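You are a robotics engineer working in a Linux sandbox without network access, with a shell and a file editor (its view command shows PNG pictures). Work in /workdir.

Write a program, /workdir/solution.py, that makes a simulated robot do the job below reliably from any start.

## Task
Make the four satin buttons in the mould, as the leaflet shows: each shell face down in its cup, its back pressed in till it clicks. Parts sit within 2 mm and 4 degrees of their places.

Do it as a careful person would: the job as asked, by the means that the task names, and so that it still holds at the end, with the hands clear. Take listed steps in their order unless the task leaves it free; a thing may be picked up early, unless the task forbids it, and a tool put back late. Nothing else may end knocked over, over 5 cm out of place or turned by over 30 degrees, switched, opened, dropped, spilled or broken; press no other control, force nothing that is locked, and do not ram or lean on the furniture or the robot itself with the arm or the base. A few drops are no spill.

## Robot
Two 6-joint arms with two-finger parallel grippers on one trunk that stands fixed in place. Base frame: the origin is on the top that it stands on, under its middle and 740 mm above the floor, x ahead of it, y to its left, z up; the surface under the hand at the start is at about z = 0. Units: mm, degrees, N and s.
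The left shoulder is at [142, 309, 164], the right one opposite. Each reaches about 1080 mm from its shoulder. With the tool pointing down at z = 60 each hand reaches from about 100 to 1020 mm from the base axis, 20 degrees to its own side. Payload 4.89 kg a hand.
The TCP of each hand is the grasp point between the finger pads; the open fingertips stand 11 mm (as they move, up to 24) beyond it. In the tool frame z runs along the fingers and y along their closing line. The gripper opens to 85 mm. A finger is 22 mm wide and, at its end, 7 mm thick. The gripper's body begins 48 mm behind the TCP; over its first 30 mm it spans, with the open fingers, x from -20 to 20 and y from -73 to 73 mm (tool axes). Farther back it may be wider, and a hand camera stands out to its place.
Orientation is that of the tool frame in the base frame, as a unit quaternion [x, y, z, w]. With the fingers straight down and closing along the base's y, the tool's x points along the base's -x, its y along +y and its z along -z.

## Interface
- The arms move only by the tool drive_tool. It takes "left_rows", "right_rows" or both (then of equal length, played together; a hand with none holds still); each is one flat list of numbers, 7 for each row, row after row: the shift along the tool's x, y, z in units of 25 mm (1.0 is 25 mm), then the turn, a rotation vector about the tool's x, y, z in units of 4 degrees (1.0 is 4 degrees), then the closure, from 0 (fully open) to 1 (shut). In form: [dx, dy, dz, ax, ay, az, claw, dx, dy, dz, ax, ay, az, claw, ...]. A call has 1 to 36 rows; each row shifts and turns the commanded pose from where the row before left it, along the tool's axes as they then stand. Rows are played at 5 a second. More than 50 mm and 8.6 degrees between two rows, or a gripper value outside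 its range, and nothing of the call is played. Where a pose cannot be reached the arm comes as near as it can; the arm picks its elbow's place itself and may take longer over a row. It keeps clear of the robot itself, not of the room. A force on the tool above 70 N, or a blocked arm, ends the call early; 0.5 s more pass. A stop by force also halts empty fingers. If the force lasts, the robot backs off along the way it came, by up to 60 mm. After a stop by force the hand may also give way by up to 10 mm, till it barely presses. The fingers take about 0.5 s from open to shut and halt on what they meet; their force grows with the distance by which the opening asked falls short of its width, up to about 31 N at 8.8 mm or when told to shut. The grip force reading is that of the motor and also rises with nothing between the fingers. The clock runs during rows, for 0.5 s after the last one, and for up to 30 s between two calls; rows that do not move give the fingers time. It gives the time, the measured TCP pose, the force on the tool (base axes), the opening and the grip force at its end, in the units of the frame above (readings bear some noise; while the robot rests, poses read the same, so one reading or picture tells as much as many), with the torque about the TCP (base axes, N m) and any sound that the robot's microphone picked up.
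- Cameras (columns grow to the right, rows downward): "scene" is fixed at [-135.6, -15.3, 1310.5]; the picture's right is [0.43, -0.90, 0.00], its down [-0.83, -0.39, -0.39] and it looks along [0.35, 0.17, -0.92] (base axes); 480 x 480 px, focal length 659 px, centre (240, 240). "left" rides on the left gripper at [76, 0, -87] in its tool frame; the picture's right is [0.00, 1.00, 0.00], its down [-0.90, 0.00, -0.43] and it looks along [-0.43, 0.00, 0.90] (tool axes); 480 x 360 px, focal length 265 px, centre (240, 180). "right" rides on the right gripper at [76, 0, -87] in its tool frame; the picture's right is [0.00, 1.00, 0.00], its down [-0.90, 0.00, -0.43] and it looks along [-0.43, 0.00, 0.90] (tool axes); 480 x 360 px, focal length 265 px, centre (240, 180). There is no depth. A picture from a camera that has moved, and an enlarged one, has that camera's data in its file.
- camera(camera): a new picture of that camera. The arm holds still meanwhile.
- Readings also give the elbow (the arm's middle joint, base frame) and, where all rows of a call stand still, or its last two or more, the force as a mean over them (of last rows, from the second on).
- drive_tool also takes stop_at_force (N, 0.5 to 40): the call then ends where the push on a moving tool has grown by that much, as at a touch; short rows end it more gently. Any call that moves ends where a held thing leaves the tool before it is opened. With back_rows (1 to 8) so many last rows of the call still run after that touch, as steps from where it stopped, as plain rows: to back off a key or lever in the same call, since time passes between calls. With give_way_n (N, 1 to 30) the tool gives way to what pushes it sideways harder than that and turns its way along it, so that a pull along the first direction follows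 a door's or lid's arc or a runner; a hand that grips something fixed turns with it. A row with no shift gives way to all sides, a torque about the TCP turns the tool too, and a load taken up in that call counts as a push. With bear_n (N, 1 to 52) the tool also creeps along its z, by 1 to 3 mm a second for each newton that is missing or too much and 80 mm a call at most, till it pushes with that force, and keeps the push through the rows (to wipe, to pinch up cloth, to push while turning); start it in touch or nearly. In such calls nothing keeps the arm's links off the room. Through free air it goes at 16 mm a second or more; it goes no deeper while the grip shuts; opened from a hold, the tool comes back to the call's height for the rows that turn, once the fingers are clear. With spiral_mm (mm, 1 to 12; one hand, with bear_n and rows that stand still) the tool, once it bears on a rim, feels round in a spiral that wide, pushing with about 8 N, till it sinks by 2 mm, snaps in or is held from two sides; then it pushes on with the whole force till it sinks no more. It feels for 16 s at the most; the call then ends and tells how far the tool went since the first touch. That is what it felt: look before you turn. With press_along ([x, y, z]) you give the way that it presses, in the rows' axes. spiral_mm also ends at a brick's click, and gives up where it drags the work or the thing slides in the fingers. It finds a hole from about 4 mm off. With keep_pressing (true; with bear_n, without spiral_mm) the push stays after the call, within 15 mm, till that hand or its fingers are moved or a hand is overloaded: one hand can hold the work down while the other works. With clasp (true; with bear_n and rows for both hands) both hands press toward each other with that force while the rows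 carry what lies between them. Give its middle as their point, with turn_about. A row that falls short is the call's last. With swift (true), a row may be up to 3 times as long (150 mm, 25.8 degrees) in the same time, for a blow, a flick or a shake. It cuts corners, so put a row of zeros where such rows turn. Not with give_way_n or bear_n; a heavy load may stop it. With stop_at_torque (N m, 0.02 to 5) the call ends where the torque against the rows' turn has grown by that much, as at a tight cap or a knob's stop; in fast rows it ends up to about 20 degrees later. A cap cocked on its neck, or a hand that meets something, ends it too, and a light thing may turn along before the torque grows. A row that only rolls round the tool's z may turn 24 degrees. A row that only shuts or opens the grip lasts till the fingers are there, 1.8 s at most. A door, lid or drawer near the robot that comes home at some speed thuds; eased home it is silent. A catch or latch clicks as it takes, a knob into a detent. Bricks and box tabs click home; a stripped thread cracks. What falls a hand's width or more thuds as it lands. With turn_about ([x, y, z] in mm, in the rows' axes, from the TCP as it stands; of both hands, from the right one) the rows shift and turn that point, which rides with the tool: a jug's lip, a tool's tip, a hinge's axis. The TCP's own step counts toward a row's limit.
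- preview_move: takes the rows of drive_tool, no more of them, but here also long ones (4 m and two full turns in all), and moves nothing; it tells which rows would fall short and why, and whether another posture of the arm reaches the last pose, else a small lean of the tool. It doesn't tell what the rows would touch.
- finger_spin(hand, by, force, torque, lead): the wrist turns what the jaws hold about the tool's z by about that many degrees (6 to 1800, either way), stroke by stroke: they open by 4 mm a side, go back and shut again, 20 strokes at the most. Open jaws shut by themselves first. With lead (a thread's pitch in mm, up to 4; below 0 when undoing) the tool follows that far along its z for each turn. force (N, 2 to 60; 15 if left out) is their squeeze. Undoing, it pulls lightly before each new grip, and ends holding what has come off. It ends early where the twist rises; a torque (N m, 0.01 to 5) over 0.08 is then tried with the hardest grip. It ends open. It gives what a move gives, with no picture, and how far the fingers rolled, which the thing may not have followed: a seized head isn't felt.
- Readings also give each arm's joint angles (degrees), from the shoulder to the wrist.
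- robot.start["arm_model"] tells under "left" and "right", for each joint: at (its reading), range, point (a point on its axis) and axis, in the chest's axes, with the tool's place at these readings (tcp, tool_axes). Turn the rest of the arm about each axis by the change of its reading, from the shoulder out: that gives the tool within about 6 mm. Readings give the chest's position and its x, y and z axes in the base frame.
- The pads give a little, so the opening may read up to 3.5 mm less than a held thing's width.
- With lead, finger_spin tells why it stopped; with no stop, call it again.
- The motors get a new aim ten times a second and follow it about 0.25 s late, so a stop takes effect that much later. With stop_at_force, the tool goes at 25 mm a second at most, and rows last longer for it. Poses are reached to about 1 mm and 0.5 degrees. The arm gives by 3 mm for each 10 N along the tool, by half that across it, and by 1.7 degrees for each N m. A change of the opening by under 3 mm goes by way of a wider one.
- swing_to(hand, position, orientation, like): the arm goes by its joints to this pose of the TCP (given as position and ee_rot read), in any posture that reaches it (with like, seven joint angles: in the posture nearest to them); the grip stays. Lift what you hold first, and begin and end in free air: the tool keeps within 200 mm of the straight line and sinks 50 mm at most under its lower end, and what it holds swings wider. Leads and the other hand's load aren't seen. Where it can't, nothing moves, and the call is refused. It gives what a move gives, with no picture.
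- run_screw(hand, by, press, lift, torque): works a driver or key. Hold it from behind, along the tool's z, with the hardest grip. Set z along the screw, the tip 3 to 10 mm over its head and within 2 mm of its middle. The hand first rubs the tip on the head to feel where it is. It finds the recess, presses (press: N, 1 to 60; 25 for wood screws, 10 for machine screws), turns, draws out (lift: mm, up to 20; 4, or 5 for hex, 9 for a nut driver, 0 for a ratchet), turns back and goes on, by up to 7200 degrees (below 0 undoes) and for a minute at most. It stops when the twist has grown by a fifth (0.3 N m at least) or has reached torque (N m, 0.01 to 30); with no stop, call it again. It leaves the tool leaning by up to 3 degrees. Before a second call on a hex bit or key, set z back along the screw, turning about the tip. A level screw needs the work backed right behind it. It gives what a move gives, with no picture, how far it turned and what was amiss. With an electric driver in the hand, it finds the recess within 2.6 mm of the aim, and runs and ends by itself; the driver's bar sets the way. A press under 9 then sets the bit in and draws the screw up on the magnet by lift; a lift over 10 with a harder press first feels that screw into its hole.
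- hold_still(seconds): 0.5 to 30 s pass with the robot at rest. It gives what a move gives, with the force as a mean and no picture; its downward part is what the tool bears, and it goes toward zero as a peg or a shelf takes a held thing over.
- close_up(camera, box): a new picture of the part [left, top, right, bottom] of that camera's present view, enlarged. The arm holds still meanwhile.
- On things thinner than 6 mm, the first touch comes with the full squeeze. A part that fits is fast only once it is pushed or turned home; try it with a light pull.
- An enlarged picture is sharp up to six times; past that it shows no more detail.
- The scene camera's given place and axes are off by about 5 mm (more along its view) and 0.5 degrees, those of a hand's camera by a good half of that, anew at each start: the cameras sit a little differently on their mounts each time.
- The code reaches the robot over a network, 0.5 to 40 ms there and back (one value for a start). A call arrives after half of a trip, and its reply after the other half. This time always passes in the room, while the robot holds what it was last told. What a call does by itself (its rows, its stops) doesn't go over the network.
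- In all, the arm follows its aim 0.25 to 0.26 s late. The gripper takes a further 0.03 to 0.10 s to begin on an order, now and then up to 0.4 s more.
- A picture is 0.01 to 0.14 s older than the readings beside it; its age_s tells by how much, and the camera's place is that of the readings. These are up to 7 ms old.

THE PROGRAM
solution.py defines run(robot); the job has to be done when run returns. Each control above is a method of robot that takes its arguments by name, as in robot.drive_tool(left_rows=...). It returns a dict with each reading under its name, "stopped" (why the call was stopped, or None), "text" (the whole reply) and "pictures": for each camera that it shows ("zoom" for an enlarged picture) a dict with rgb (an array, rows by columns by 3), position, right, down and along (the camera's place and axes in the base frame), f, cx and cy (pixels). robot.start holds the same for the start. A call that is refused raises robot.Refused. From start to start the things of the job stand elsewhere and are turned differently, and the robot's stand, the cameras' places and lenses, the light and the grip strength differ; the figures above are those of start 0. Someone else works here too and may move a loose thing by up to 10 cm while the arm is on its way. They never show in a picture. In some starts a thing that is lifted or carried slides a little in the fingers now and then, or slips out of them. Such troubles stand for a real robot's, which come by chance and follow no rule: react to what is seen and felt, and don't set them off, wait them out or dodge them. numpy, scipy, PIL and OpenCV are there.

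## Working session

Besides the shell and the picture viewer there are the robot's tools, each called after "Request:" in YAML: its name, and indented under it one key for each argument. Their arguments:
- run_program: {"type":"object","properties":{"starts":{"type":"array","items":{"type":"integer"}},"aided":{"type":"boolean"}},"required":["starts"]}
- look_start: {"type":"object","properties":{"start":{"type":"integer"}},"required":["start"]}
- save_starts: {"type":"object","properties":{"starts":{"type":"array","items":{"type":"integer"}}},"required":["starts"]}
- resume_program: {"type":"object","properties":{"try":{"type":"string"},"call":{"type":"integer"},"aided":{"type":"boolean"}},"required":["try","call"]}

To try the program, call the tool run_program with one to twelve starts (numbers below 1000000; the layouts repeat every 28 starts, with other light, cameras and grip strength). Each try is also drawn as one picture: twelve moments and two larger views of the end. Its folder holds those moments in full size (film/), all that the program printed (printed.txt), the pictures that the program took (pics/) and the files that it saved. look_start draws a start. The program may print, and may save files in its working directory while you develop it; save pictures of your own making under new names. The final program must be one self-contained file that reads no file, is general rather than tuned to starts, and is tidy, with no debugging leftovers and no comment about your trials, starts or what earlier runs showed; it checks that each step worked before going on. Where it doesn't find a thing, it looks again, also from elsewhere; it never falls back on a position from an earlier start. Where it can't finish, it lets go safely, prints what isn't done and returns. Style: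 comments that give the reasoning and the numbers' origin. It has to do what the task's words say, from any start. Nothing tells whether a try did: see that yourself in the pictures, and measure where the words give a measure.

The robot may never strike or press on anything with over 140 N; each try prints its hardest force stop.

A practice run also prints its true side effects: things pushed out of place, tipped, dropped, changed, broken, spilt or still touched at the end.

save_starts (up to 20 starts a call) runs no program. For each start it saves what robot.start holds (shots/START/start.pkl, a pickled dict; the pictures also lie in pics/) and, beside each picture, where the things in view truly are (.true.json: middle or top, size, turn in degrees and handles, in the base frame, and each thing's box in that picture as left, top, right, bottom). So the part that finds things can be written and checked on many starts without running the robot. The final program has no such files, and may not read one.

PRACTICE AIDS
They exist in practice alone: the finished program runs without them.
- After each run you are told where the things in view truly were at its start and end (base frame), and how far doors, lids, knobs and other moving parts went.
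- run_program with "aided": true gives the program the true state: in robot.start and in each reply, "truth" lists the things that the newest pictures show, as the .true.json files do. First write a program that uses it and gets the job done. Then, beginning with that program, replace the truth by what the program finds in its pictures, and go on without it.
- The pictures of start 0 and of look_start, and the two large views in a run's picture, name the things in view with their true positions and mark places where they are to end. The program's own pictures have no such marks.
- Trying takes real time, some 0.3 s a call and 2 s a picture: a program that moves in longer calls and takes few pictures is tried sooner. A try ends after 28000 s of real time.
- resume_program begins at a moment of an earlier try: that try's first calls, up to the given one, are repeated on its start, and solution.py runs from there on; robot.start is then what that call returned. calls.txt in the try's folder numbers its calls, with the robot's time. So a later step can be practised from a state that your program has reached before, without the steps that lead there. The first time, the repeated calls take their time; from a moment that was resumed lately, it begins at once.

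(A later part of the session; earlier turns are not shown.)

View /workdir/view/ov0.png

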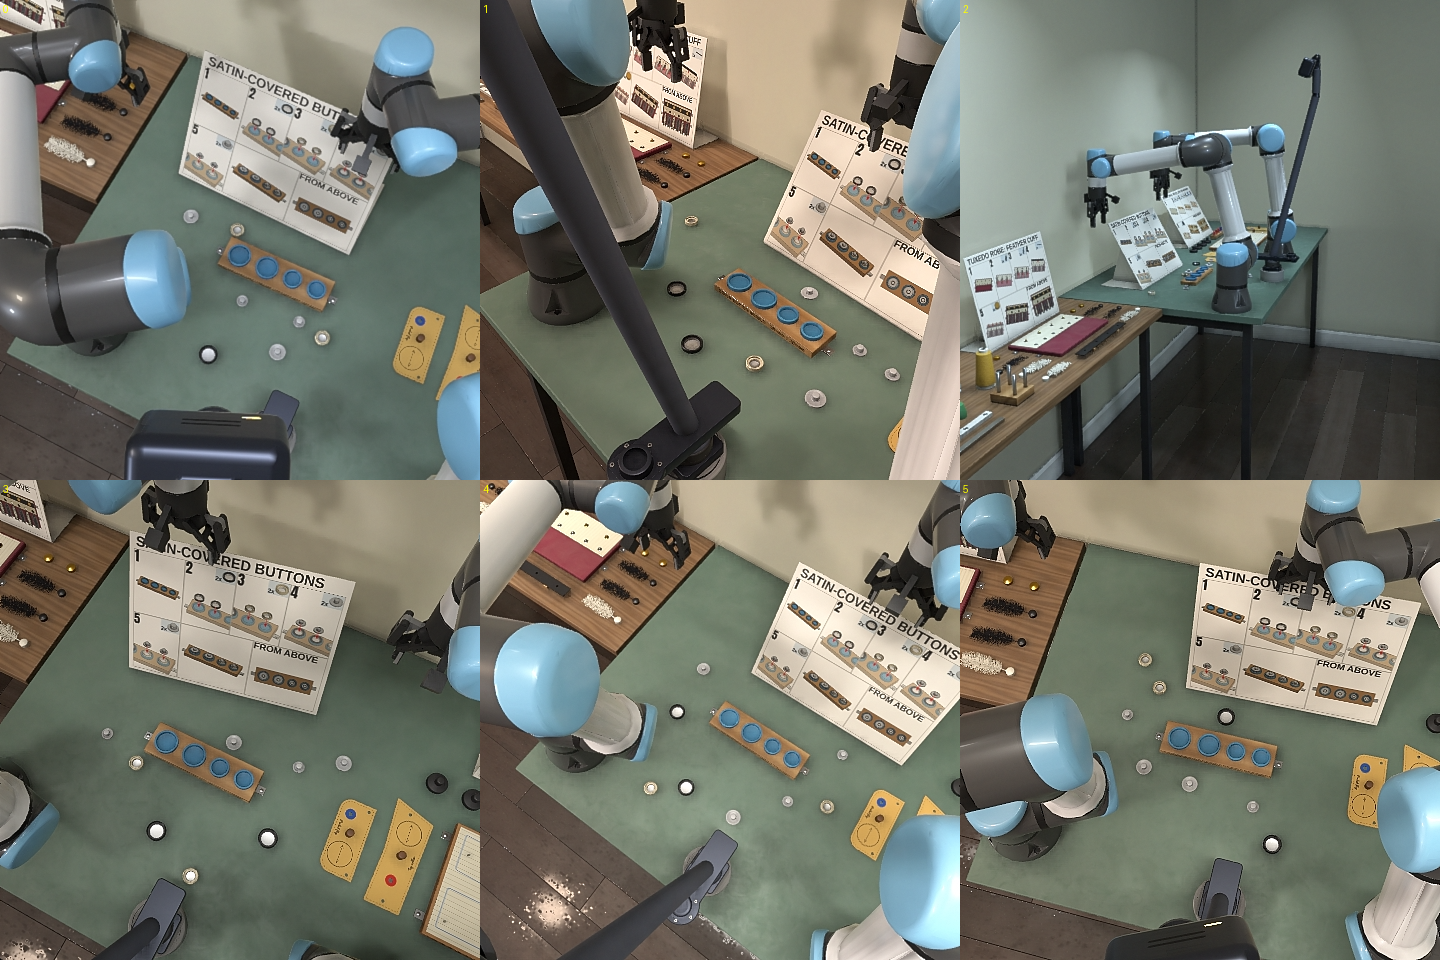

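View /workdir/view/ov6.png

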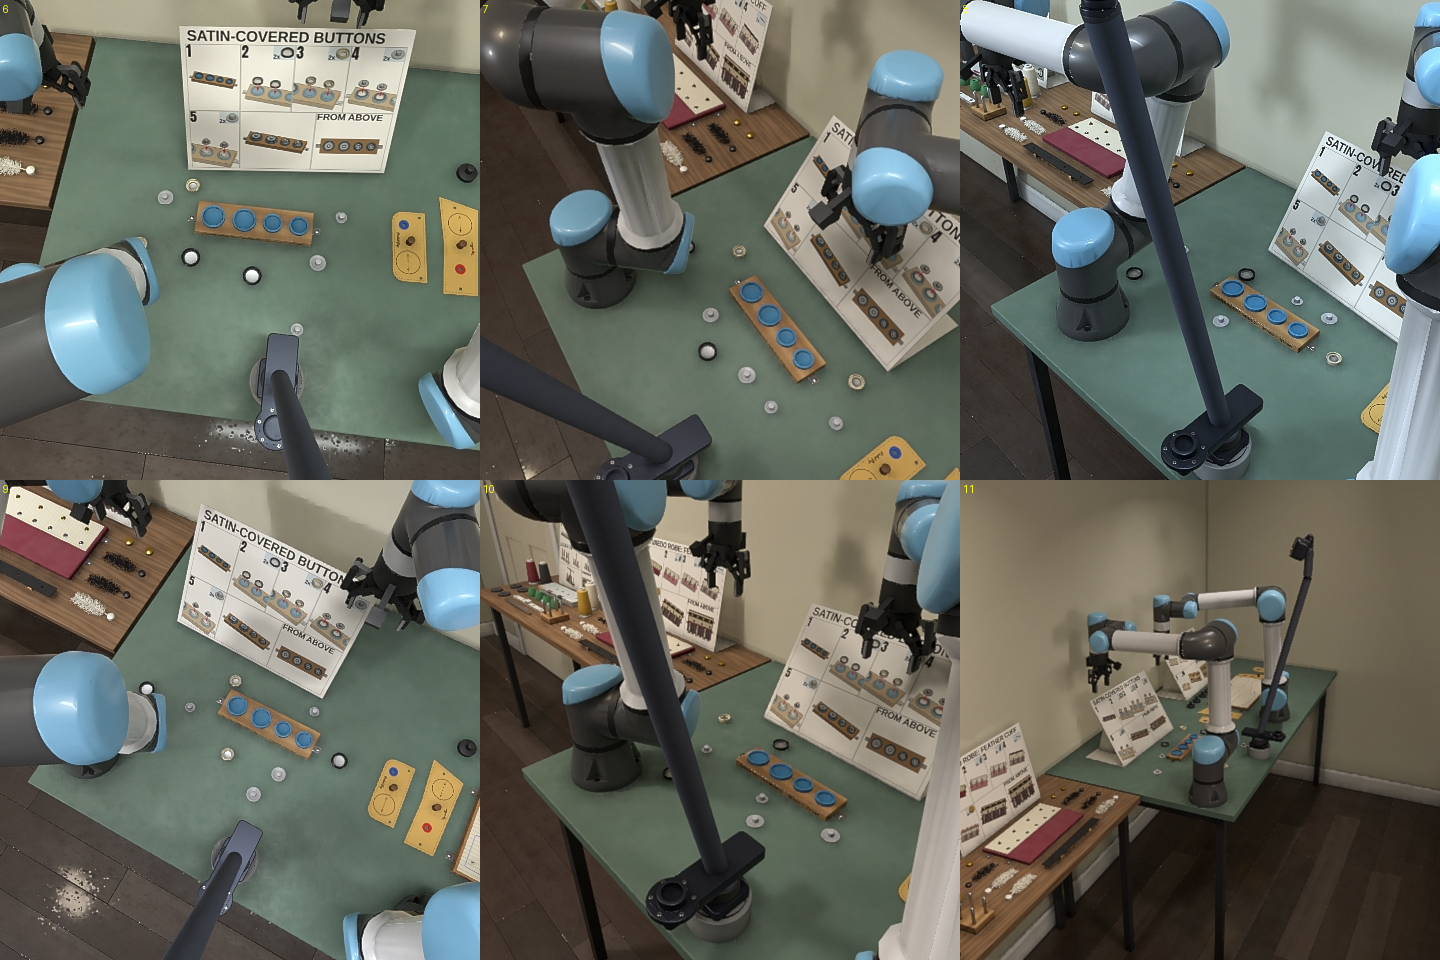

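```bash
cd /workdir; cat > solution.py <<'E'
import numpy as np
def run(robot):
    r=robot.close_up(camera="scene", box=[180,20,420,180])
    r=robot.close_up(camera="scene", box=[180,40,300,110])
    r=robot.close_up(camera="scene", box=[290,40,410,110])
    r=robot.close_up(camera="scene", box=[180,105,300,175])
    r=robot.close_up(camera="scene", box=[290,105,410,175])
    r=robot.close_up(camera="scene", box=[150,170,350,300])
    print(r['text'])
    print({k:v for k,v in r['pictures']['zoom'].items() if k!='rgb'}, r['pictures']['zoom']['rgb'].shape)
    print(robot.start.get('truth'))
    print(dir(robot))
E
```

```text
(no output)
```

Request:
run_program:
  starts: [6]
  aided: true

```text
start 6: the program ran to its end; ended at 0 s after 6 calls; force stops 0; side effects: none; picture: runs/004_start6/film.png
truly, at the start (base frame, mm): large satin button shell middle [222.0, 195.0, 6.0], turned -69.0 degrees; large satin button shell middle [199.0, 67.0, 6.0], turned 59.0 degrees; small satin button shell middle [238.0, 302.0, 6.0], turned 84.0 degrees; small satin button shell middle [380.0, 214.0, 6.0], turned 164.0 degrees; large button back middle [242.0, -62.0, 7.0], turned -44.0 degrees; large button back middle [348.0, 268.0, 7.0], turned -101.0 degrees; small button back middle [103.0, -31.0, 7.0], turned -93.0 degrees; small button back middle [347.0, -103.0, 7.0], turned -142.0 degrees; leaflet middle [534.0, 30.0, 133.0], turned -84.0 degrees; white ostrich plume middle [378.0, 622.0, 6.0], turned 177.0 degrees; black ostrich plume middle [448.0, 622.0, 6.0], turned -178.0 degrees; black ostrich plume middle [526.0, 622.0, 6.0], turned 179.0 degrees; gold cuff button middle [595.0, 585.0, 6.0], turned 90.0 degrees
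truly, at the end (base frame, mm): large satin button shell middle [222.0, 195.0, 6.0], turned -69.0 degrees; large satin button shell middle [199.0, 67.0, 6.0], turned 59.0 degrees; small satin button shell middle [238.0, 302.0, 6.0], turned 84.0 degrees; small satin button shell middle [380.0, 214.0, 6.0], turned 164.0 degrees; large button back middle [242.0, -62.0, 7.0], turned -44.0 degrees; large button back middle [348.0, 268.0, 7.0], turned -101.0 degrees; small button back middle [103.0, -31.0, 7.0], turned -93.0 degrees; small button back middle [347.0, -103.0, 7.0], turned -142.0 degrees; leaflet middle [534.0, 30.0, 133.0], turned -84.0 degrees; white ostrich plume middle [378.0, 622.0, 6.0], turned 177.0 degrees; black ostrich plume middle [448.0, 622.0, 6.0], turned -178.0 degrees; black ostrich plume middle [526.0, 622.0, 6.0], turned 179.0 degrees; gold cuff button middle [595.0, 585.0, 6.0], turned 90.0 degrees
   ]), 'down': array([-0.938 , -0.1072, -0.3296]), 'along': array([ 0.3275,  0.0374, -0.9441]), 'f': 1241.9, 'cx': 216.0, 'cy': 252.0, 'age_s': 0.067} (480, 480, 3)
[{'name': 'large satin button shell', 'centre': [222.0, 195.0, 6.0], 'size': [38.0, 38.0, 11.0], 'yaw': -69.0, 'tilt': 0, 'foot_top_z': [0.0, 11.0]}, {'name': 'large satin button shell', 'centre': [199.0, 67.0, 6.0], 'size': [38.0, 38.0, 11.0], 'yaw': 59.0, 'tilt': 0, 'foot_top_z': [0.0, 11.0]}, {'name': 'small satin button shell', 'centre': [238.0, 302.0, 6.0], 'size': [29.0, 29.0, 11.0], 'yaw': 84.0, 'tilt': 0, 'foot_top_z': [0.0, 11.0]}, {'name': 'small satin button shell', 'centre': [380.0, 214.0, 6.0], 'size': [29.0, 29.0, 11.0], 'yaw': 164.0, 'tilt': 0, 'foot_top_z': [0.0, 11.0]}, {'name': 'large button back', 'centre': [242.0, -62.0, 7.0], 'size': [33.0, 33.0, 14.0], 'yaw': -44.0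, 'tilt': 0, 'foot_top_z': [0.0, 14.0]}, {'name': 'large button back', 'centre': [348.0, 268.0, 7.0], 'size': [33.0, 33.0, 14.0], 'yaw': -101.0, 'tilt': 0, 'foot_top_z': [0.0, 14.0]}, {'name': 'small button back', 'centre': [103.0, -31.0, 7.0], 'size': [24.0, 24.0, 14.0], 'yaw': -93.0, 'tilt': 0, 'foot_top_z': [0.0, 14.0]}, {'name': 'small button back', 'centre': [347.0, -103.0, 7.0], 'size': [24.0, 24.0, 14.0], 'yaw': -142.0, 'tilt': 0, 'foot_top_z': [0.0, 14.0]}, {'name': 'leaflet', 'centre': [534.0, 30.0, 133.0], 'size': [420.0, 193.0, 265.0], 'yaw': -84.0, 'tilt': 0, 'foot_top_z': [0.0, 265.0]}, {'name': 'white ostrich plume', 'centre': [378.0, 622.0, 6.0], 'size': [30.0, 134.0, 12.0], 'yaw': 177.0, 'tilt': 0, 'foot_top_z': [0.0, 12.0]}, {'name': 'black ostrich plume', 'centre': [448.0, 622.0, 6.0], 'size': [30.0, 134.0, 12.0], 'yaw': -178.0, 'tilt': 0, 'foot_top_z': [0.0, 12.0]}, {'name': 'black ostrich plume', 'centre': [526.0, 622.0, 6.0], 'size': [30.0, 134.0, 12.0], 'yaw': 179.0, 'tilt': 0, 'foot_top_z': [0.0, 12.0]}, {'name': 'gold cuff button', 'centre': [595.0, 585.0, 6.0], 'size': [22.0, 22.0, 12.0], 'yaw': 90.0, 'tilt': 0, 'foot_top_z': [0.0, 12.0]}]
['Refused', '__class__', '__delattr__', '__dict__', '__dir__', '__doc__', '__eq__', '__firstlineno__', '__format__', '__ge__', '__getattr__', '__getattribute__', '__getstate__', '__gt__', '__hash__', '__init__', '__init_subclass__', '__le__', '__lt__', '__module__', '__ne__', '__new__', '__reduce__', '__reduce_ex__', '__repr__', '__setattr__', '__sizeof__', '__static_attributes__', '__str__', '__subclasshook__', '__weakref__', '_answer', '_n', 'start']
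```

View /workdir/view/ov12.png

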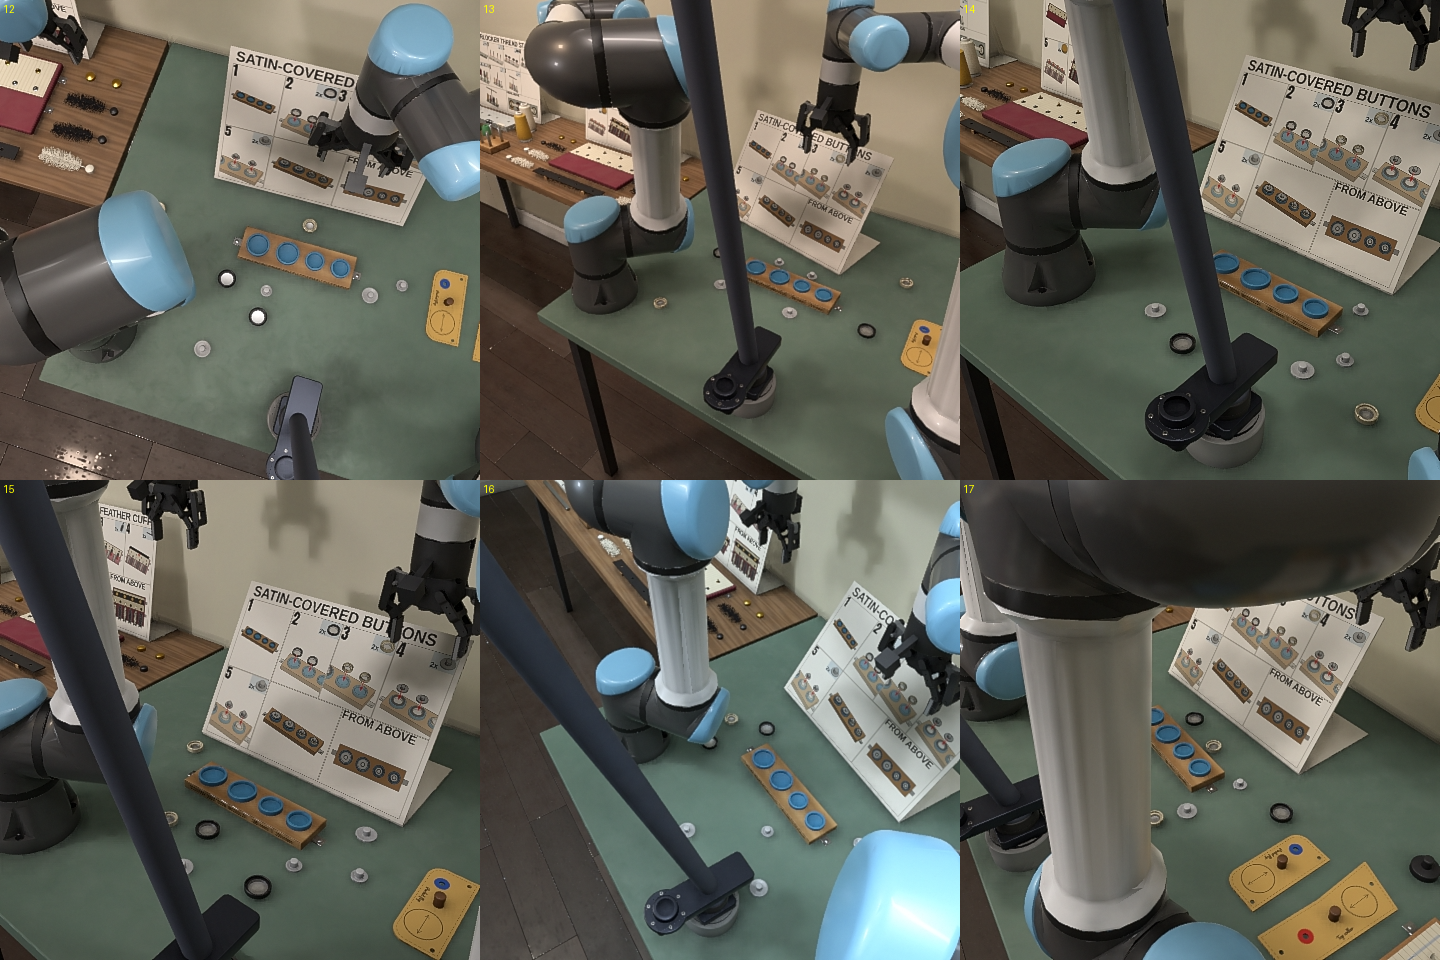

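```bash
cd /workdir; ls runs/004_start6 runs/004_start6/pics; cat runs/004_start6/calls.txt; python3 -c "
from PIL import Image
import glob
fs=sorted(glob.glob('runs/004_start6/pics/*zoom*.png'))
print(fs)
im=Image.new('RGB',(1440,960))
for i,f in enumerate(fs): im.paste(Image.open(f),((i%3)*480,(i//3)*480))
im.save('view/leaf.png')"
```

```text
runs/004_start6:
calls.txt
film
film.png
pics
printed.txt
solution.py

runs/004_start6/pics:
000_left.json
000_left.png
000_right.json
000_right.png
000_scene.json
000_scene.png
001_zoom.json
001_zoom.png
002_zoom.json
002_zoom.png
003_zoom.json
003_zoom.png
004_zoom.json
004_zoom.png
005_zoom.json
005_zoom.png
006_zoom.json
006_zoom.png
1 0.0 s close_up
2 0.0 s close_up
3 0.0 s close_up
4 0.1 s close_up
5 0.1 s close_up
6 0.1 s close_up
['runs/004_start6/pics/001_zoom.png', 'runs/004_start6/pics/002_zoom.png', 'runs/004_start6/pics/003_zoom.png', 'runs/004_start6/pics/004_zoom.png', 'runs/004_start6/pics/005_zoom.png', 'runs/004_start6/pics/006_zoom.png']
```

View /workdir/view/leaf.png

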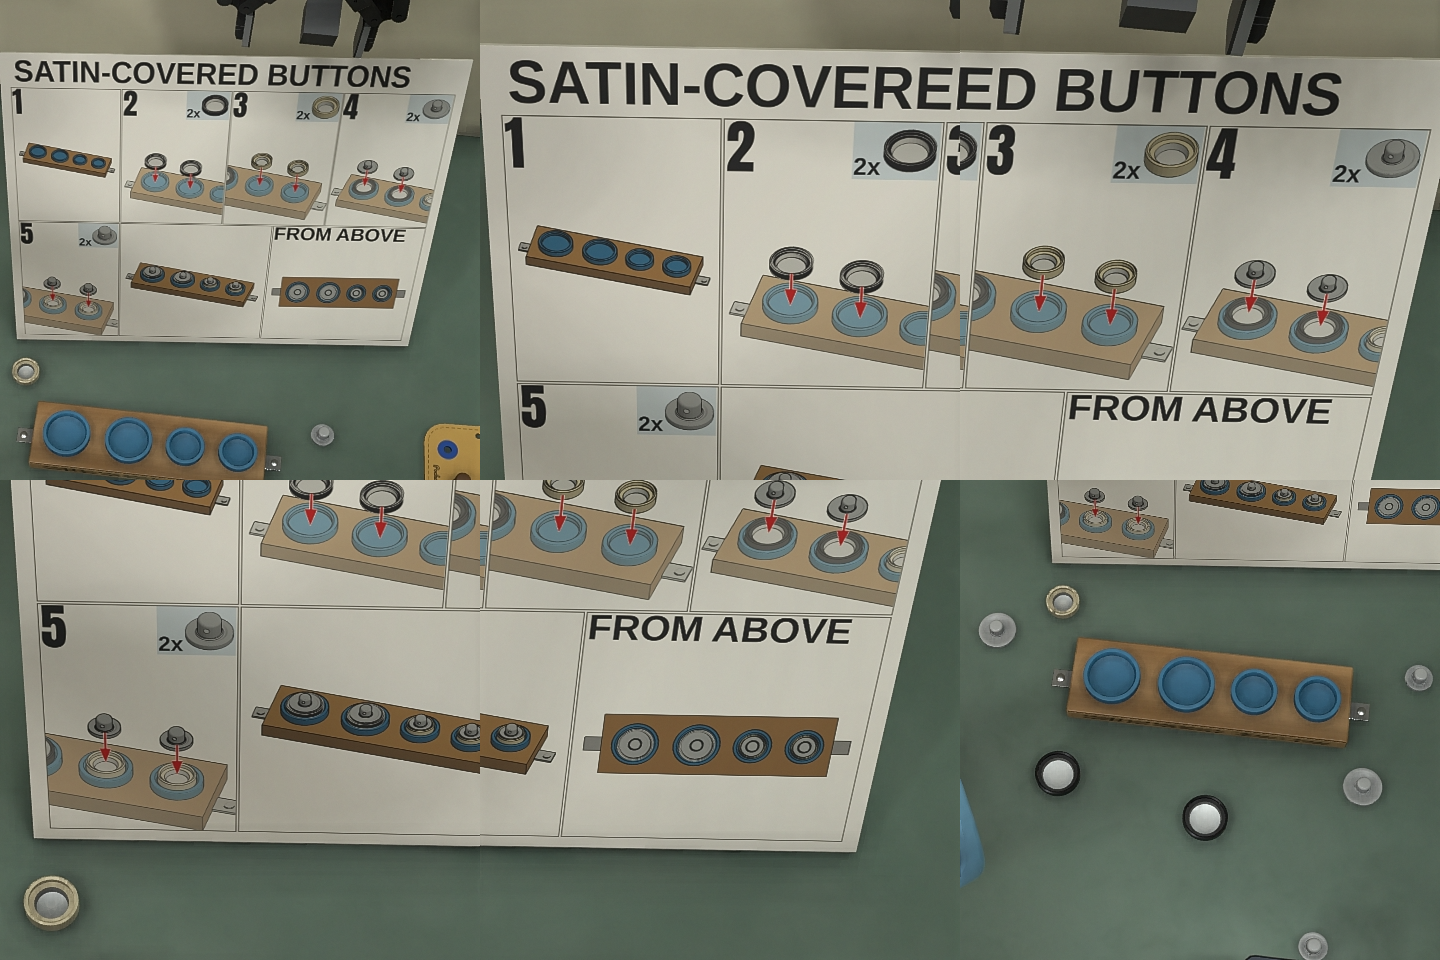

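```bash
cd /workdir; cat > dev/lib0.py <<'E'
import numpy as np, time
from scipy.spatial.transform import Rotation as Rot
def downR(yaw, tilt=0):
    return Rot.from_euler('z',yaw,degrees=True).as_matrix()@np.diag([-1.,1,-1])@Rot.from_euler('y',tilt,degrees=True).as_matrix()
class B:
    def __init__(s,robot):
        s.r=robot; s.last=robot.start; s.claw={'left':0.,'right':0.}
    def pose(s,h):
        return np.array(s.last[h+'_position'],float), Rot.from_quat(s.last[h+'_ee_rot']).as_matrix()
    def rows(s,h,p1,R1,step=45,astep=8,claw=None,p0=None,R0=None):
        if p0 is None: p0,R0=s.pose(h)
        p1=np.array(p1,float)
        rv=Rot.from_matrix(R0.T@R1).as_rotvec()
        n=max(1,int(np.ceil(np.linalg.norm(p1-p0)/step)),int(np.ceil(np.degrees(np.linalg.norm(rv))/astep)))
        out=[];R=R0
        c=s.claw[h] if claw is None else claw
        for i in range(n):
            out.append(list(R.T@(p1-p0)/n/25)+list(np.degrees(rv)/n/4)+[c])
            R=R@Rot.from_rotvec(rv/n).as_matrix()
        return out
    def drive(s,h,rows,**k):
        for i in range(0,len(rows),36):
            s.last=s.r.drive_tool(**{h+'_rows':[float(v) for r in rows[i:i+36] for v in r]},**k)
            s.claw[h]=rows[i:i+36][-1][6]
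            if s.last['stopped']: break
        return s.last
    def go(s,h,p,R,step=45,claw=None,**k):
        r=s.drive(h,s.rows(h,p,R,step=step,claw=claw),**k)
        print('go',h,np.round(p,1),'->',r[h+'_position'],r[h+'_ee_rot'],'F',r[h+'_wrist_force'],'w',r[h+'_grip_width'],r[h+'_grasp_force'],'q',r[h+'_joint angles'],'stop',r['stopped'],'t',r['time_s'])
        return r
    def grip(s,h,c,n=1):
        r=s.drive(h,[[0]*6+[c]]*n)
        print('grip',c,r[h+'_position'],'F',r[h+'_wrist_force'],'w',r[h+'_grip_width'],r[h+'_grasp_force'],'stop',r['stopped'],'t',r['time_s'])
        return r
def proj(pic,P):
    d=np.array(P,float)-pic['position']
    z=d@pic['along']
    return np.stack([pic['cx']+pic['f']*(d@pic['right'])/z, pic['cy']+pic['f']*(d@pic['down'])/z],-1)
def back(pic,u,v,z):
    d=np.array(pic['along'])+np.array(pic['right'])*(u-pic['cx'])/pic['f']+np.array(pic['down'])*(v-pic['cy'])/pic['f']
    return pic['position']+d*(z-pic['position'][2])/d[2]
E
cat > dev/e1.py <<'E'
def run(robot):
    b=B(robot)
    h='right'
    r=b.go(h,[300,0,330],downR(0))
    print(r['text']); print(r.keys(), r['pictures'].keys())
    robot.camera(camera=h)
    r=b.go(h,[220,80,330],downR(0))
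    robot.camera(camera=h)
    r=b.go(h,[300,80,100],downR(0))
    p=robot.camera(camera=h)
    print(p['text'])
    robot.close_up(camera=h,box=[120,40,360,220])
    r=b.go(h,[300,80,60],downR(0,-45))
    robot.camera(camera=h)
    robot.close_up(camera=h,box=[120,40,360,220])
    r=b.go(h,[300,0,250],downR(0))
    rows=b.rows(h,[103,-31,20],downR(0),step=1000)
    print(robot.preview_move(right_rows=[float(v) for r in rows for v in r]))
    r=b.go(h,[250,0,250],downR(170))
    robot.camera(camera=h)
    r=b.go(h,[200,100,250],downR(170))
    robot.camera(camera=h)
    robot.camera(camera='scene')
E
cat dev/lib0.py dev/e1.py > solution.py
```

```text
(no output)
```

Request:
run_program:
  starts: [6]
  aided: true

```text
start 6: the program ran to its end; ended at 15 s after 17 calls; force stops 0; side effects: none; picture: runs/005_start6/film.png
truly, at the start (base frame, mm): large satin button shell middle [222.0, 195.0, 6.0], turned -69.0 degrees; large satin button shell middle [199.0, 67.0, 6.0], turned 59.0 degrees; small satin button shell middle [238.0, 302.0, 6.0], turned 84.0 degrees; small satin button shell middle [380.0, 214.0, 6.0], turned 164.0 degrees; large button back middle [242.0, -62.0, 7.0], turned -44.0 degrees; large button back middle [348.0, 268.0, 7.0], turned -101.0 degrees; small button back middle [103.0, -31.0, 7.0], turned -93.0 degrees; small button back middle [347.0, -103.0, 7.0], turned -142.0 degrees; leaflet middle [534.0, 30.0, 133.0], turned -84.0 degrees; white ostrich plume middle [378.0, 622.0, 6.0], turned 177.0 degrees; black ostrich plume middle [448.0, 622.0, 6.0], turned -178.0 degrees; black ostrich plume middle [526.0, 622.0, 6.0], turned 179.0 degrees; gold cuff button middle [595.0, 585.0, 6.0], turned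 90.0 degrees
truly, at the end (base frame, mm): large satin button shell middle [222.0, 195.0, 6.0], turned -69.0 degrees; large satin button shell middle [199.0, 67.0, 6.0], turned 59.0 degrees; small satin button shell middle [238.0, 302.0, 6.0], turned 84.0 degrees; small satin button shell middle [380.0, 214.0, 6.0], turned 164.0 degrees; large button back middle [242.0, -62.0, 7.0], turned -44.0 degrees; large button back middle [348.0, 268.0, 7.0], turned -101.0 degrees; small button back middle [103.0, -31.0, 7.0], turned -93.0 degrees; white ostrich plume middle [378.0, 622.0, 6.0], turned 177.0 degrees; black ostrich plume middle [448.0, 622.0, 6.0], turned -178.0 degrees; black ostrich plume middle [526.0, 622.0, 6.0], turned 179.0 degrees; gold cuff button middle [595.0, 585.0, 6.0], turned 90.0 degrees; leaflet middle [534.0, 30.0, 133.0], turned -84.0 degrees; flap template middle [300.0, -245.0, 11.0], turned -178.0 degrees
button shell', 'centre': [222.0, 195.0, 6.0], 'size': [38.0, 38.0, 11.0], 'yaw': -69.0, 'tilt': 0, 'foot_top_z': [0.0, 11.0]}, {'name': 'large satin button shell', 'centre': [199.0, 67.0, 6.0], 'size': [38.0, 38.0, 11.0], 'yaw': 59.0, 'tilt': 0, 'foot_top_z': [0.0, 11.0]}, {'name': 'small satin button shell', 'centre': [238.0, 302.0, 6.0], 'size': [29.0, 29.0, 11.0], 'yaw': 84.0, 'tilt': 0, 'foot_top_z': [0.0, 11.0]}, {'name': 'small satin button shell', 'centre': [380.0, 214.0, 6.0], 'size': [29.0, 29.0, 11.0], 'yaw': 164.0, 'tilt': 0, 'foot_top_z': [0.0, 11.0]}, {'name': 'large button back', 'centre': [242.0, -62.0, 7.0], 'size': [33.0, 33.0, 14.0], 'yaw': -44.0, 'tilt': 0, 'foot_top_z': [0.0, 14.0]}, {'name': 'large button back', 'centre': [348.0, 268.0, 7.0], 'size': [33.0, 33.0, 14.0], 'yaw': -101.0, 'tilt': 0, 'foot_top_z': [0.0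, 14.0]}, {'name': 'small button back', 'centre': [103.0, -31.0, 7.0], 'size': [24.0, 24.0, 14.0], 'yaw': -93.0, 'tilt': 0, 'foot_top_z': [0.0, 14.0]}, {'name': 'small button back', 'centre': [347.0, -103.0, 7.0], 'size': [24.0, 24.0, 14.0], 'yaw': -142.0, 'tilt': 0, 'foot_top_z': [0.0, 14.0]}, {'name': 'leaflet', 'centre': [534.0, 30.0, 133.0], 'size': [420.0, 193.0, 265.0], 'yaw': -84.0, 'tilt': 0, 'foot_top_z': [0.0, 265.0]}, {'name': 'white ostrich plume', 'centre': [378.0, 622.0, 6.0], 'size': [30.0, 134.0, 12.0], 'yaw': 177.0, 'tilt': 0, 'foot_top_z': [0.0, 12.0]}, {'name': 'black ostrich plume', 'centre': [448.0, 622.0, 6.0], 'size': [30.0, 134.0, 12.0], 'yaw': -178.0, 'tilt': 0, 'foot_top_z': [0.0, 12.0]}, {'name': 'black ostrich plume', 'centre': [526.0, 622.0, 6.0], 'size': [30.0, 134.0, 12.0], 'yaw': 179.0, 'tilt': 0, 'foot_top_z': [0.0, 12.0]}, {'name': 'gold cuff button', 'centre': [595.0, 585.0, 6.0], 'size': [22.0, 22.0, 12.0], 'yaw': 90.0, 'tilt': 0, 'foot_top_z': [0.0, 12.0]}, {'name': 'flap template', 'centre': [300.0, -245.0, 11.0], 'size': [150.0, 68.0, 21.0], 'yaw': -178.0, 'tilt': 0, 'foot_top_z': [0.0, 21.0]}, {'name': 'collar template', 'centre': [315.0, -350.0, 11.0], 'size': [209.0, 80.0, 21.0], 'yaw': 2.0, 'tilt': 0, 'foot_top_z': [0.0, 21.0]}], 'pictures': {}}
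go right [250   0 250] -> [249.6, 1.5, 248.8] [0.996, -0.085, 0.002, 0.004] F [-0.4, -0.6, -0.6] w 85.0 0.1 q [49.1, -4.9, 0.0, 109.1, 104.0, 90.4, -121.1] stop None t 13.4
go right [200 100 250] -> [200.0, 97.7, 250.4] [0.996, -0.087, -0.001, 0.001] F [0.1, -0.1, -0.3] w 85.0 0.0 q [60.4, 5.3, 0.0, 98.6, 103.8, 90.0, -109.6] stop None t 14.5
```

View /workdir/view/ov24.png

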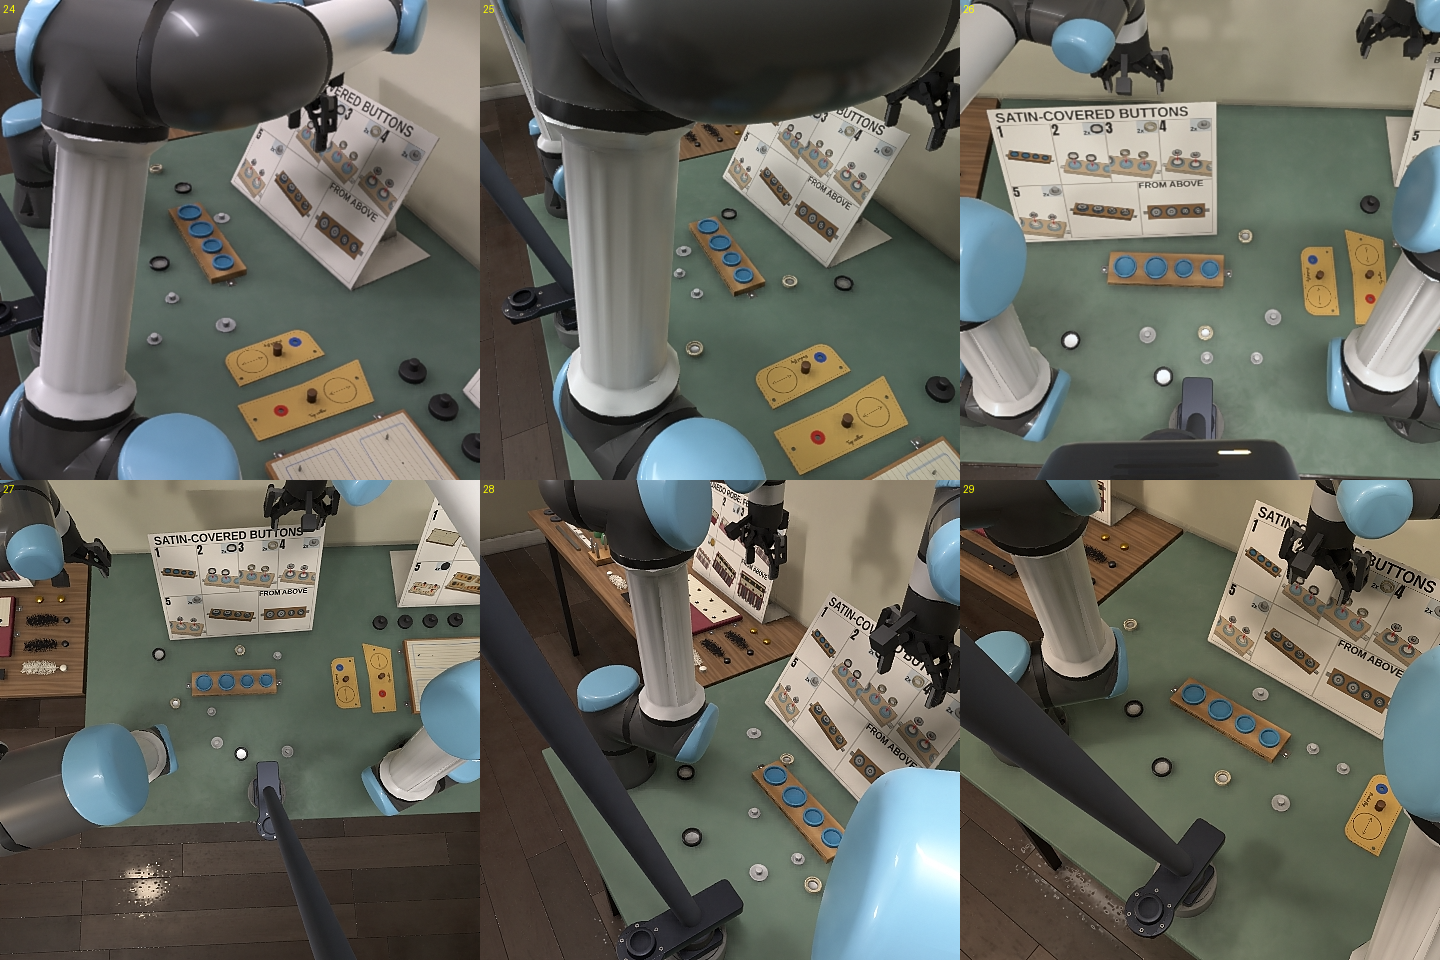

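```bash
cd /workdir; cut -c1-900 runs/005_start6/printed.txt; ls runs/005_start6/pics | grep png | tr '\n' ' '; cat > dev/sheet.py <<'E'
import sys,glob,os
from PIL import Image, ImageDraw
def sheet(fs,out,cols=3,w=480,h=None):
    ims=[Image.open(f).convert('RGB') for f in fs]
    ims=[i.resize((w,int(i.height*w/i.width))) if i.width!=w else i for i in ims]
    h=h or max(i.height for i in ims)
    rows=(len(ims)+cols-1)//cols
    im=Image.new('RGB',(w*cols,h*rows))
    for k,(f,i) in enumerate(zip(fs,ims)):
        ImageDraw.Draw(i).text((3,3),os.path.basename(f),fill='yellow')
        im.paste(i,((k%cols)*w,(k//cols)*h))
    im.save(out)
if __name__=='__main__':
    run=sys.argv[1]; a=sys.argv[2]; cols=int(sys.argv[3]) if len(sys.argv)>3 else 3; w=int(sys.argv[4]) if len(sys.argv)>4 else 480
    d=glob.glob(f'runs/{run}*')[0]
    fs=sorted(glob.glob(d+'/pics/*.png'))
    ids=[]
    for t in a.split(','):
        if '-' in t: x,y=t.split('-'); ids+=list(range(int(x),int(y)+1))
        else: ids.append(int(t))
    fs=[f for i in ids for f in fs if int(os.path.basename(f).split('_')[0])==i]
    sheet(fs,'view/s.png',cols,w)
E
python3 dev/sheet.py 005 1-17
```

```text
go right [300   0 330] -> [297.8, -1.9, 335.5] [0.0, 1.0, 0.0, 0.002] F [-0.3, 0.1, 0.1] w 85.0 0.0 q [44.3, -4.1, 0.0, 95.6, 91.7, 90.1, 44.2] stop None t 1.9
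time_s: 1.9
left_position: [408.3, 441.0, 242.4]
left_ee_rot: [0.0, 1.0, 0.0, 0.0]
left_wrist_force: [0.6, 0.7, 0.0]
left_moment: [-0.03, 0.02, -0.02]
left_grip_width: 85.0
left_grasp_force: 0.1
left_joint angles: [-26.0, -22.6, 0.0, 123.2, 100.6, 90.0, -26.0]
left_elbow: [-84.3, 340.3, 556.7]
right_position: [297.8, -1.9, 335.5]
right_ee_rot: [0.0, 1.0, 0.0, 0.002]
right_wrist_force: [-0.3, 0.1, 0.1]
right_moment: [0.0, 0.01, -0.02]
right_grip_width: 85.0
right_grasp_force: 0.0
right_joint angles: [44.3, -4.1, 0.0, 95.6, 91.7, 90.1, 44.2]
right_elbow: [32.3, -433.2, 586.5]
right joints allow a turn about the tool's z of: [130.0, -220.0]
chest position: [-0.0, 0.0, 164.0]
chest axes: [[1.0, -0.0001, 0.0], [0.0001, 1.0, 0.0], [0.0, 0.0, 1.0]]
dict_keys(['stopped', 'text', 'time_s', 'left_position', 'left_ee_rot', 'left_wrist_force', 'left_moment', 'left_grip_width', 'left_grasp_force', 'left_joint angles', 'left_elbow', 'right_position', 'right_ee_rot', 'right_wrist_force', 'right_moment', 'right_grip_width', 'right_grasp_force', 'right_joint angles', 'right_elbow', "right joints allow a turn about the tool's z of", 'chest position', 'chest axes', 'truth', 'pictures']) dict_keys([])
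go right [220  80 330] -> [221.5, 81.4, 329.0] [0.0, 1.0, 0.001, -0.003] F [0.1, 0.0, 0.5] w 85.0 0.0 q [57.2, 2.4, 0.0, 90.2, 92.6, 89.7, 57.2] stop None t 3.2
go right [300  80 100] -> [302.4, 77.8, 94.8] [0.0, 1.0, -0.001, -0.003] F [-0.2, -0.7, -0.2] w 85.0 0.1 q [49.9, 16.9, 0.0, 109.7, 126.3, 89.8, 50.0] stop None t 4.9
taken
go right [300  80  60] -> [298.5, 82.2, 60.7] [0.002, 0.923, 0.0, 0.385] F [-0.4, 0.1, -0.2] w 85.0 0.1 q [67.1, 28.7, 0.0, 122.0, 172.0, 130.9, 59.4] stop None t 6.6
go right [300   0 250] -> [299.9, -0.7, 252.2] [0.0, 1.0, 0.002, 0.002] F [0.1, -0.3, 0.0] w 85.0 0.1 q [44.1, -2.4, 0.0, 106.4, 104.3, 90.0, 44.1] stop None t 8.5
{'stopped': None, 'text': 'every row is in reach', 'every row is in reach': '', 'truth': [{'name': 'large satin button shell', 'centre': [222.0, 195.0, 6.0], 'size': [38.0, 38.0, 11.0], 'yaw': -69.0, 'tilt': 0, 'foot_top_z': [0.0, 11.0]}, {'name': 'large satin button shell', 'centre': [199.0, 67.0, 6.0], 'size': [38.0, 38.0, 11.0], 'yaw': 59.0, 'tilt': 0, 'foot_top_z': [0.0, 11.0]}, {'name': 'small satin button shell', 'centre': [238.0, 302.0, 6.0], 'size': [29.0, 29.0, 11.0], 'yaw': 84.0, 'tilt': 0, 'foot_top_z': [0.0, 11.0]}, {'name': 'small satin button shell', 'centre': [380.0, 214.0, 6.0], 'size': [29.0, 29.0, 11.0], 'yaw': 164.0, 'tilt': 0, 'foot_top_z': [0.0, 11.0]}, {'name': 'large button back', 'centre': [242.0, -62.0, 7.0], 'size': [33.0, 33.0, 14.0], 'yaw': -44.0, 'tilt': 0, 'foot_top_z': [0.0, 14.0]}, {'name': 'large button back', 'centre': [348.0, 268.0, 7.0], 'size': [33.0,
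go right [250   0 250] -> [249.6, 1.5, 248.8] [0.996, -0.085, 0.002, 0.004] F [-0.4, -0.6, -0.6] w 85.0 0.1 q [49.1, -4.9, 0.0, 109.1, 104.0, 90.4, -121.1] stop None t 13.4
go right [200 100 250] -> [200.0, 97.7, 250.4] [0.996, -0.087, -0.001, 0.001] F [0.1, -0.1, -0.3] w 85.0 0.0 q [60.4, 5.3, 0.0, 98.6, 103.8, 90.0, -109.6] stop None t 14.5
000_left.png 000_right.png 000_scene.png 002_right.png 004_right.png 006_right.png 007_zoom.png 010_right.png 011_zoom.png 016_right.png 018_right.png 019_scene.png 
```

View /workdir/view/s.png

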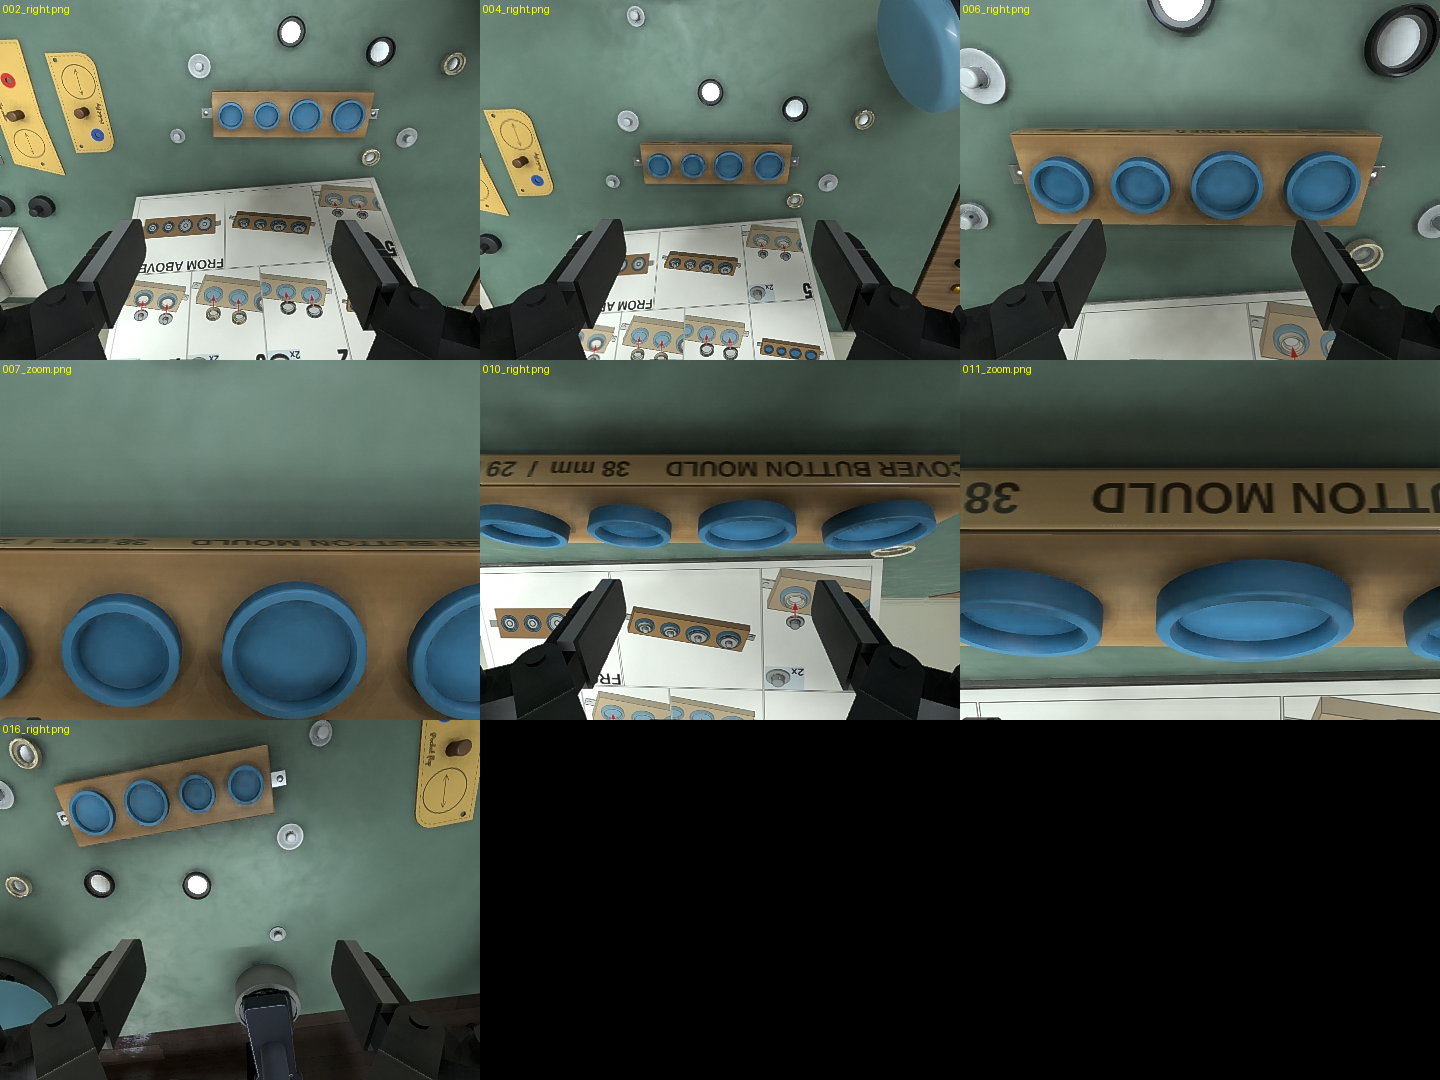

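```bash
cd /workdir; cat > dev/e2.py <<'E'
def run(robot):
    b=B(robot)
    h='right'
    def hold(t=0.5):
        b.last=robot.hold_still(seconds=t); r=b.last
        print('  hold',r[h+'_position'],r[h+'_ee_rot'],r[h+'_wrist_force'],r['time_s'])
    r=b.go(h,[300,0,330],downR(0))
    hold();hold();hold()
    r=b.go(h,[160,-120,100],downR(0))
    hold();hold()
    r=b.go(h,[160,-120,60],downR(0))
    hold();hold()
    for i in range(3):
        r=b.drive(h,[[0.02,0,0,0,0,0,0]]); print(r[h+'_position']); hold()
    r=b.drive(h,[[0.0,0,0,0,0,0,0]]*3); print(r[h+'_position']); hold()
    for c in [0,0.3,0.45,0.55,0.65,0.75,0.85,1.0]:
        b.grip(h,c,2)
        b.go(h,[160,-120,32],downR(0)); hold()
        r=b.go(h,[160,-120,5],downR(0),step=2,stop_at_force=3)
        print(r['text'].split('\n')[0:2])
        hold()
        b.go(h,[160,-120,40],downR(0))
    print(r['text'])
    b.go(h,[160,-120,100],downR(0))
    b.go(h,[300,80,100],downR(0)); hold()
    robot.camera(camera=h)
E
cat dev/lib0.py dev/e2.py > solution.py
```

```text
(no output)
```

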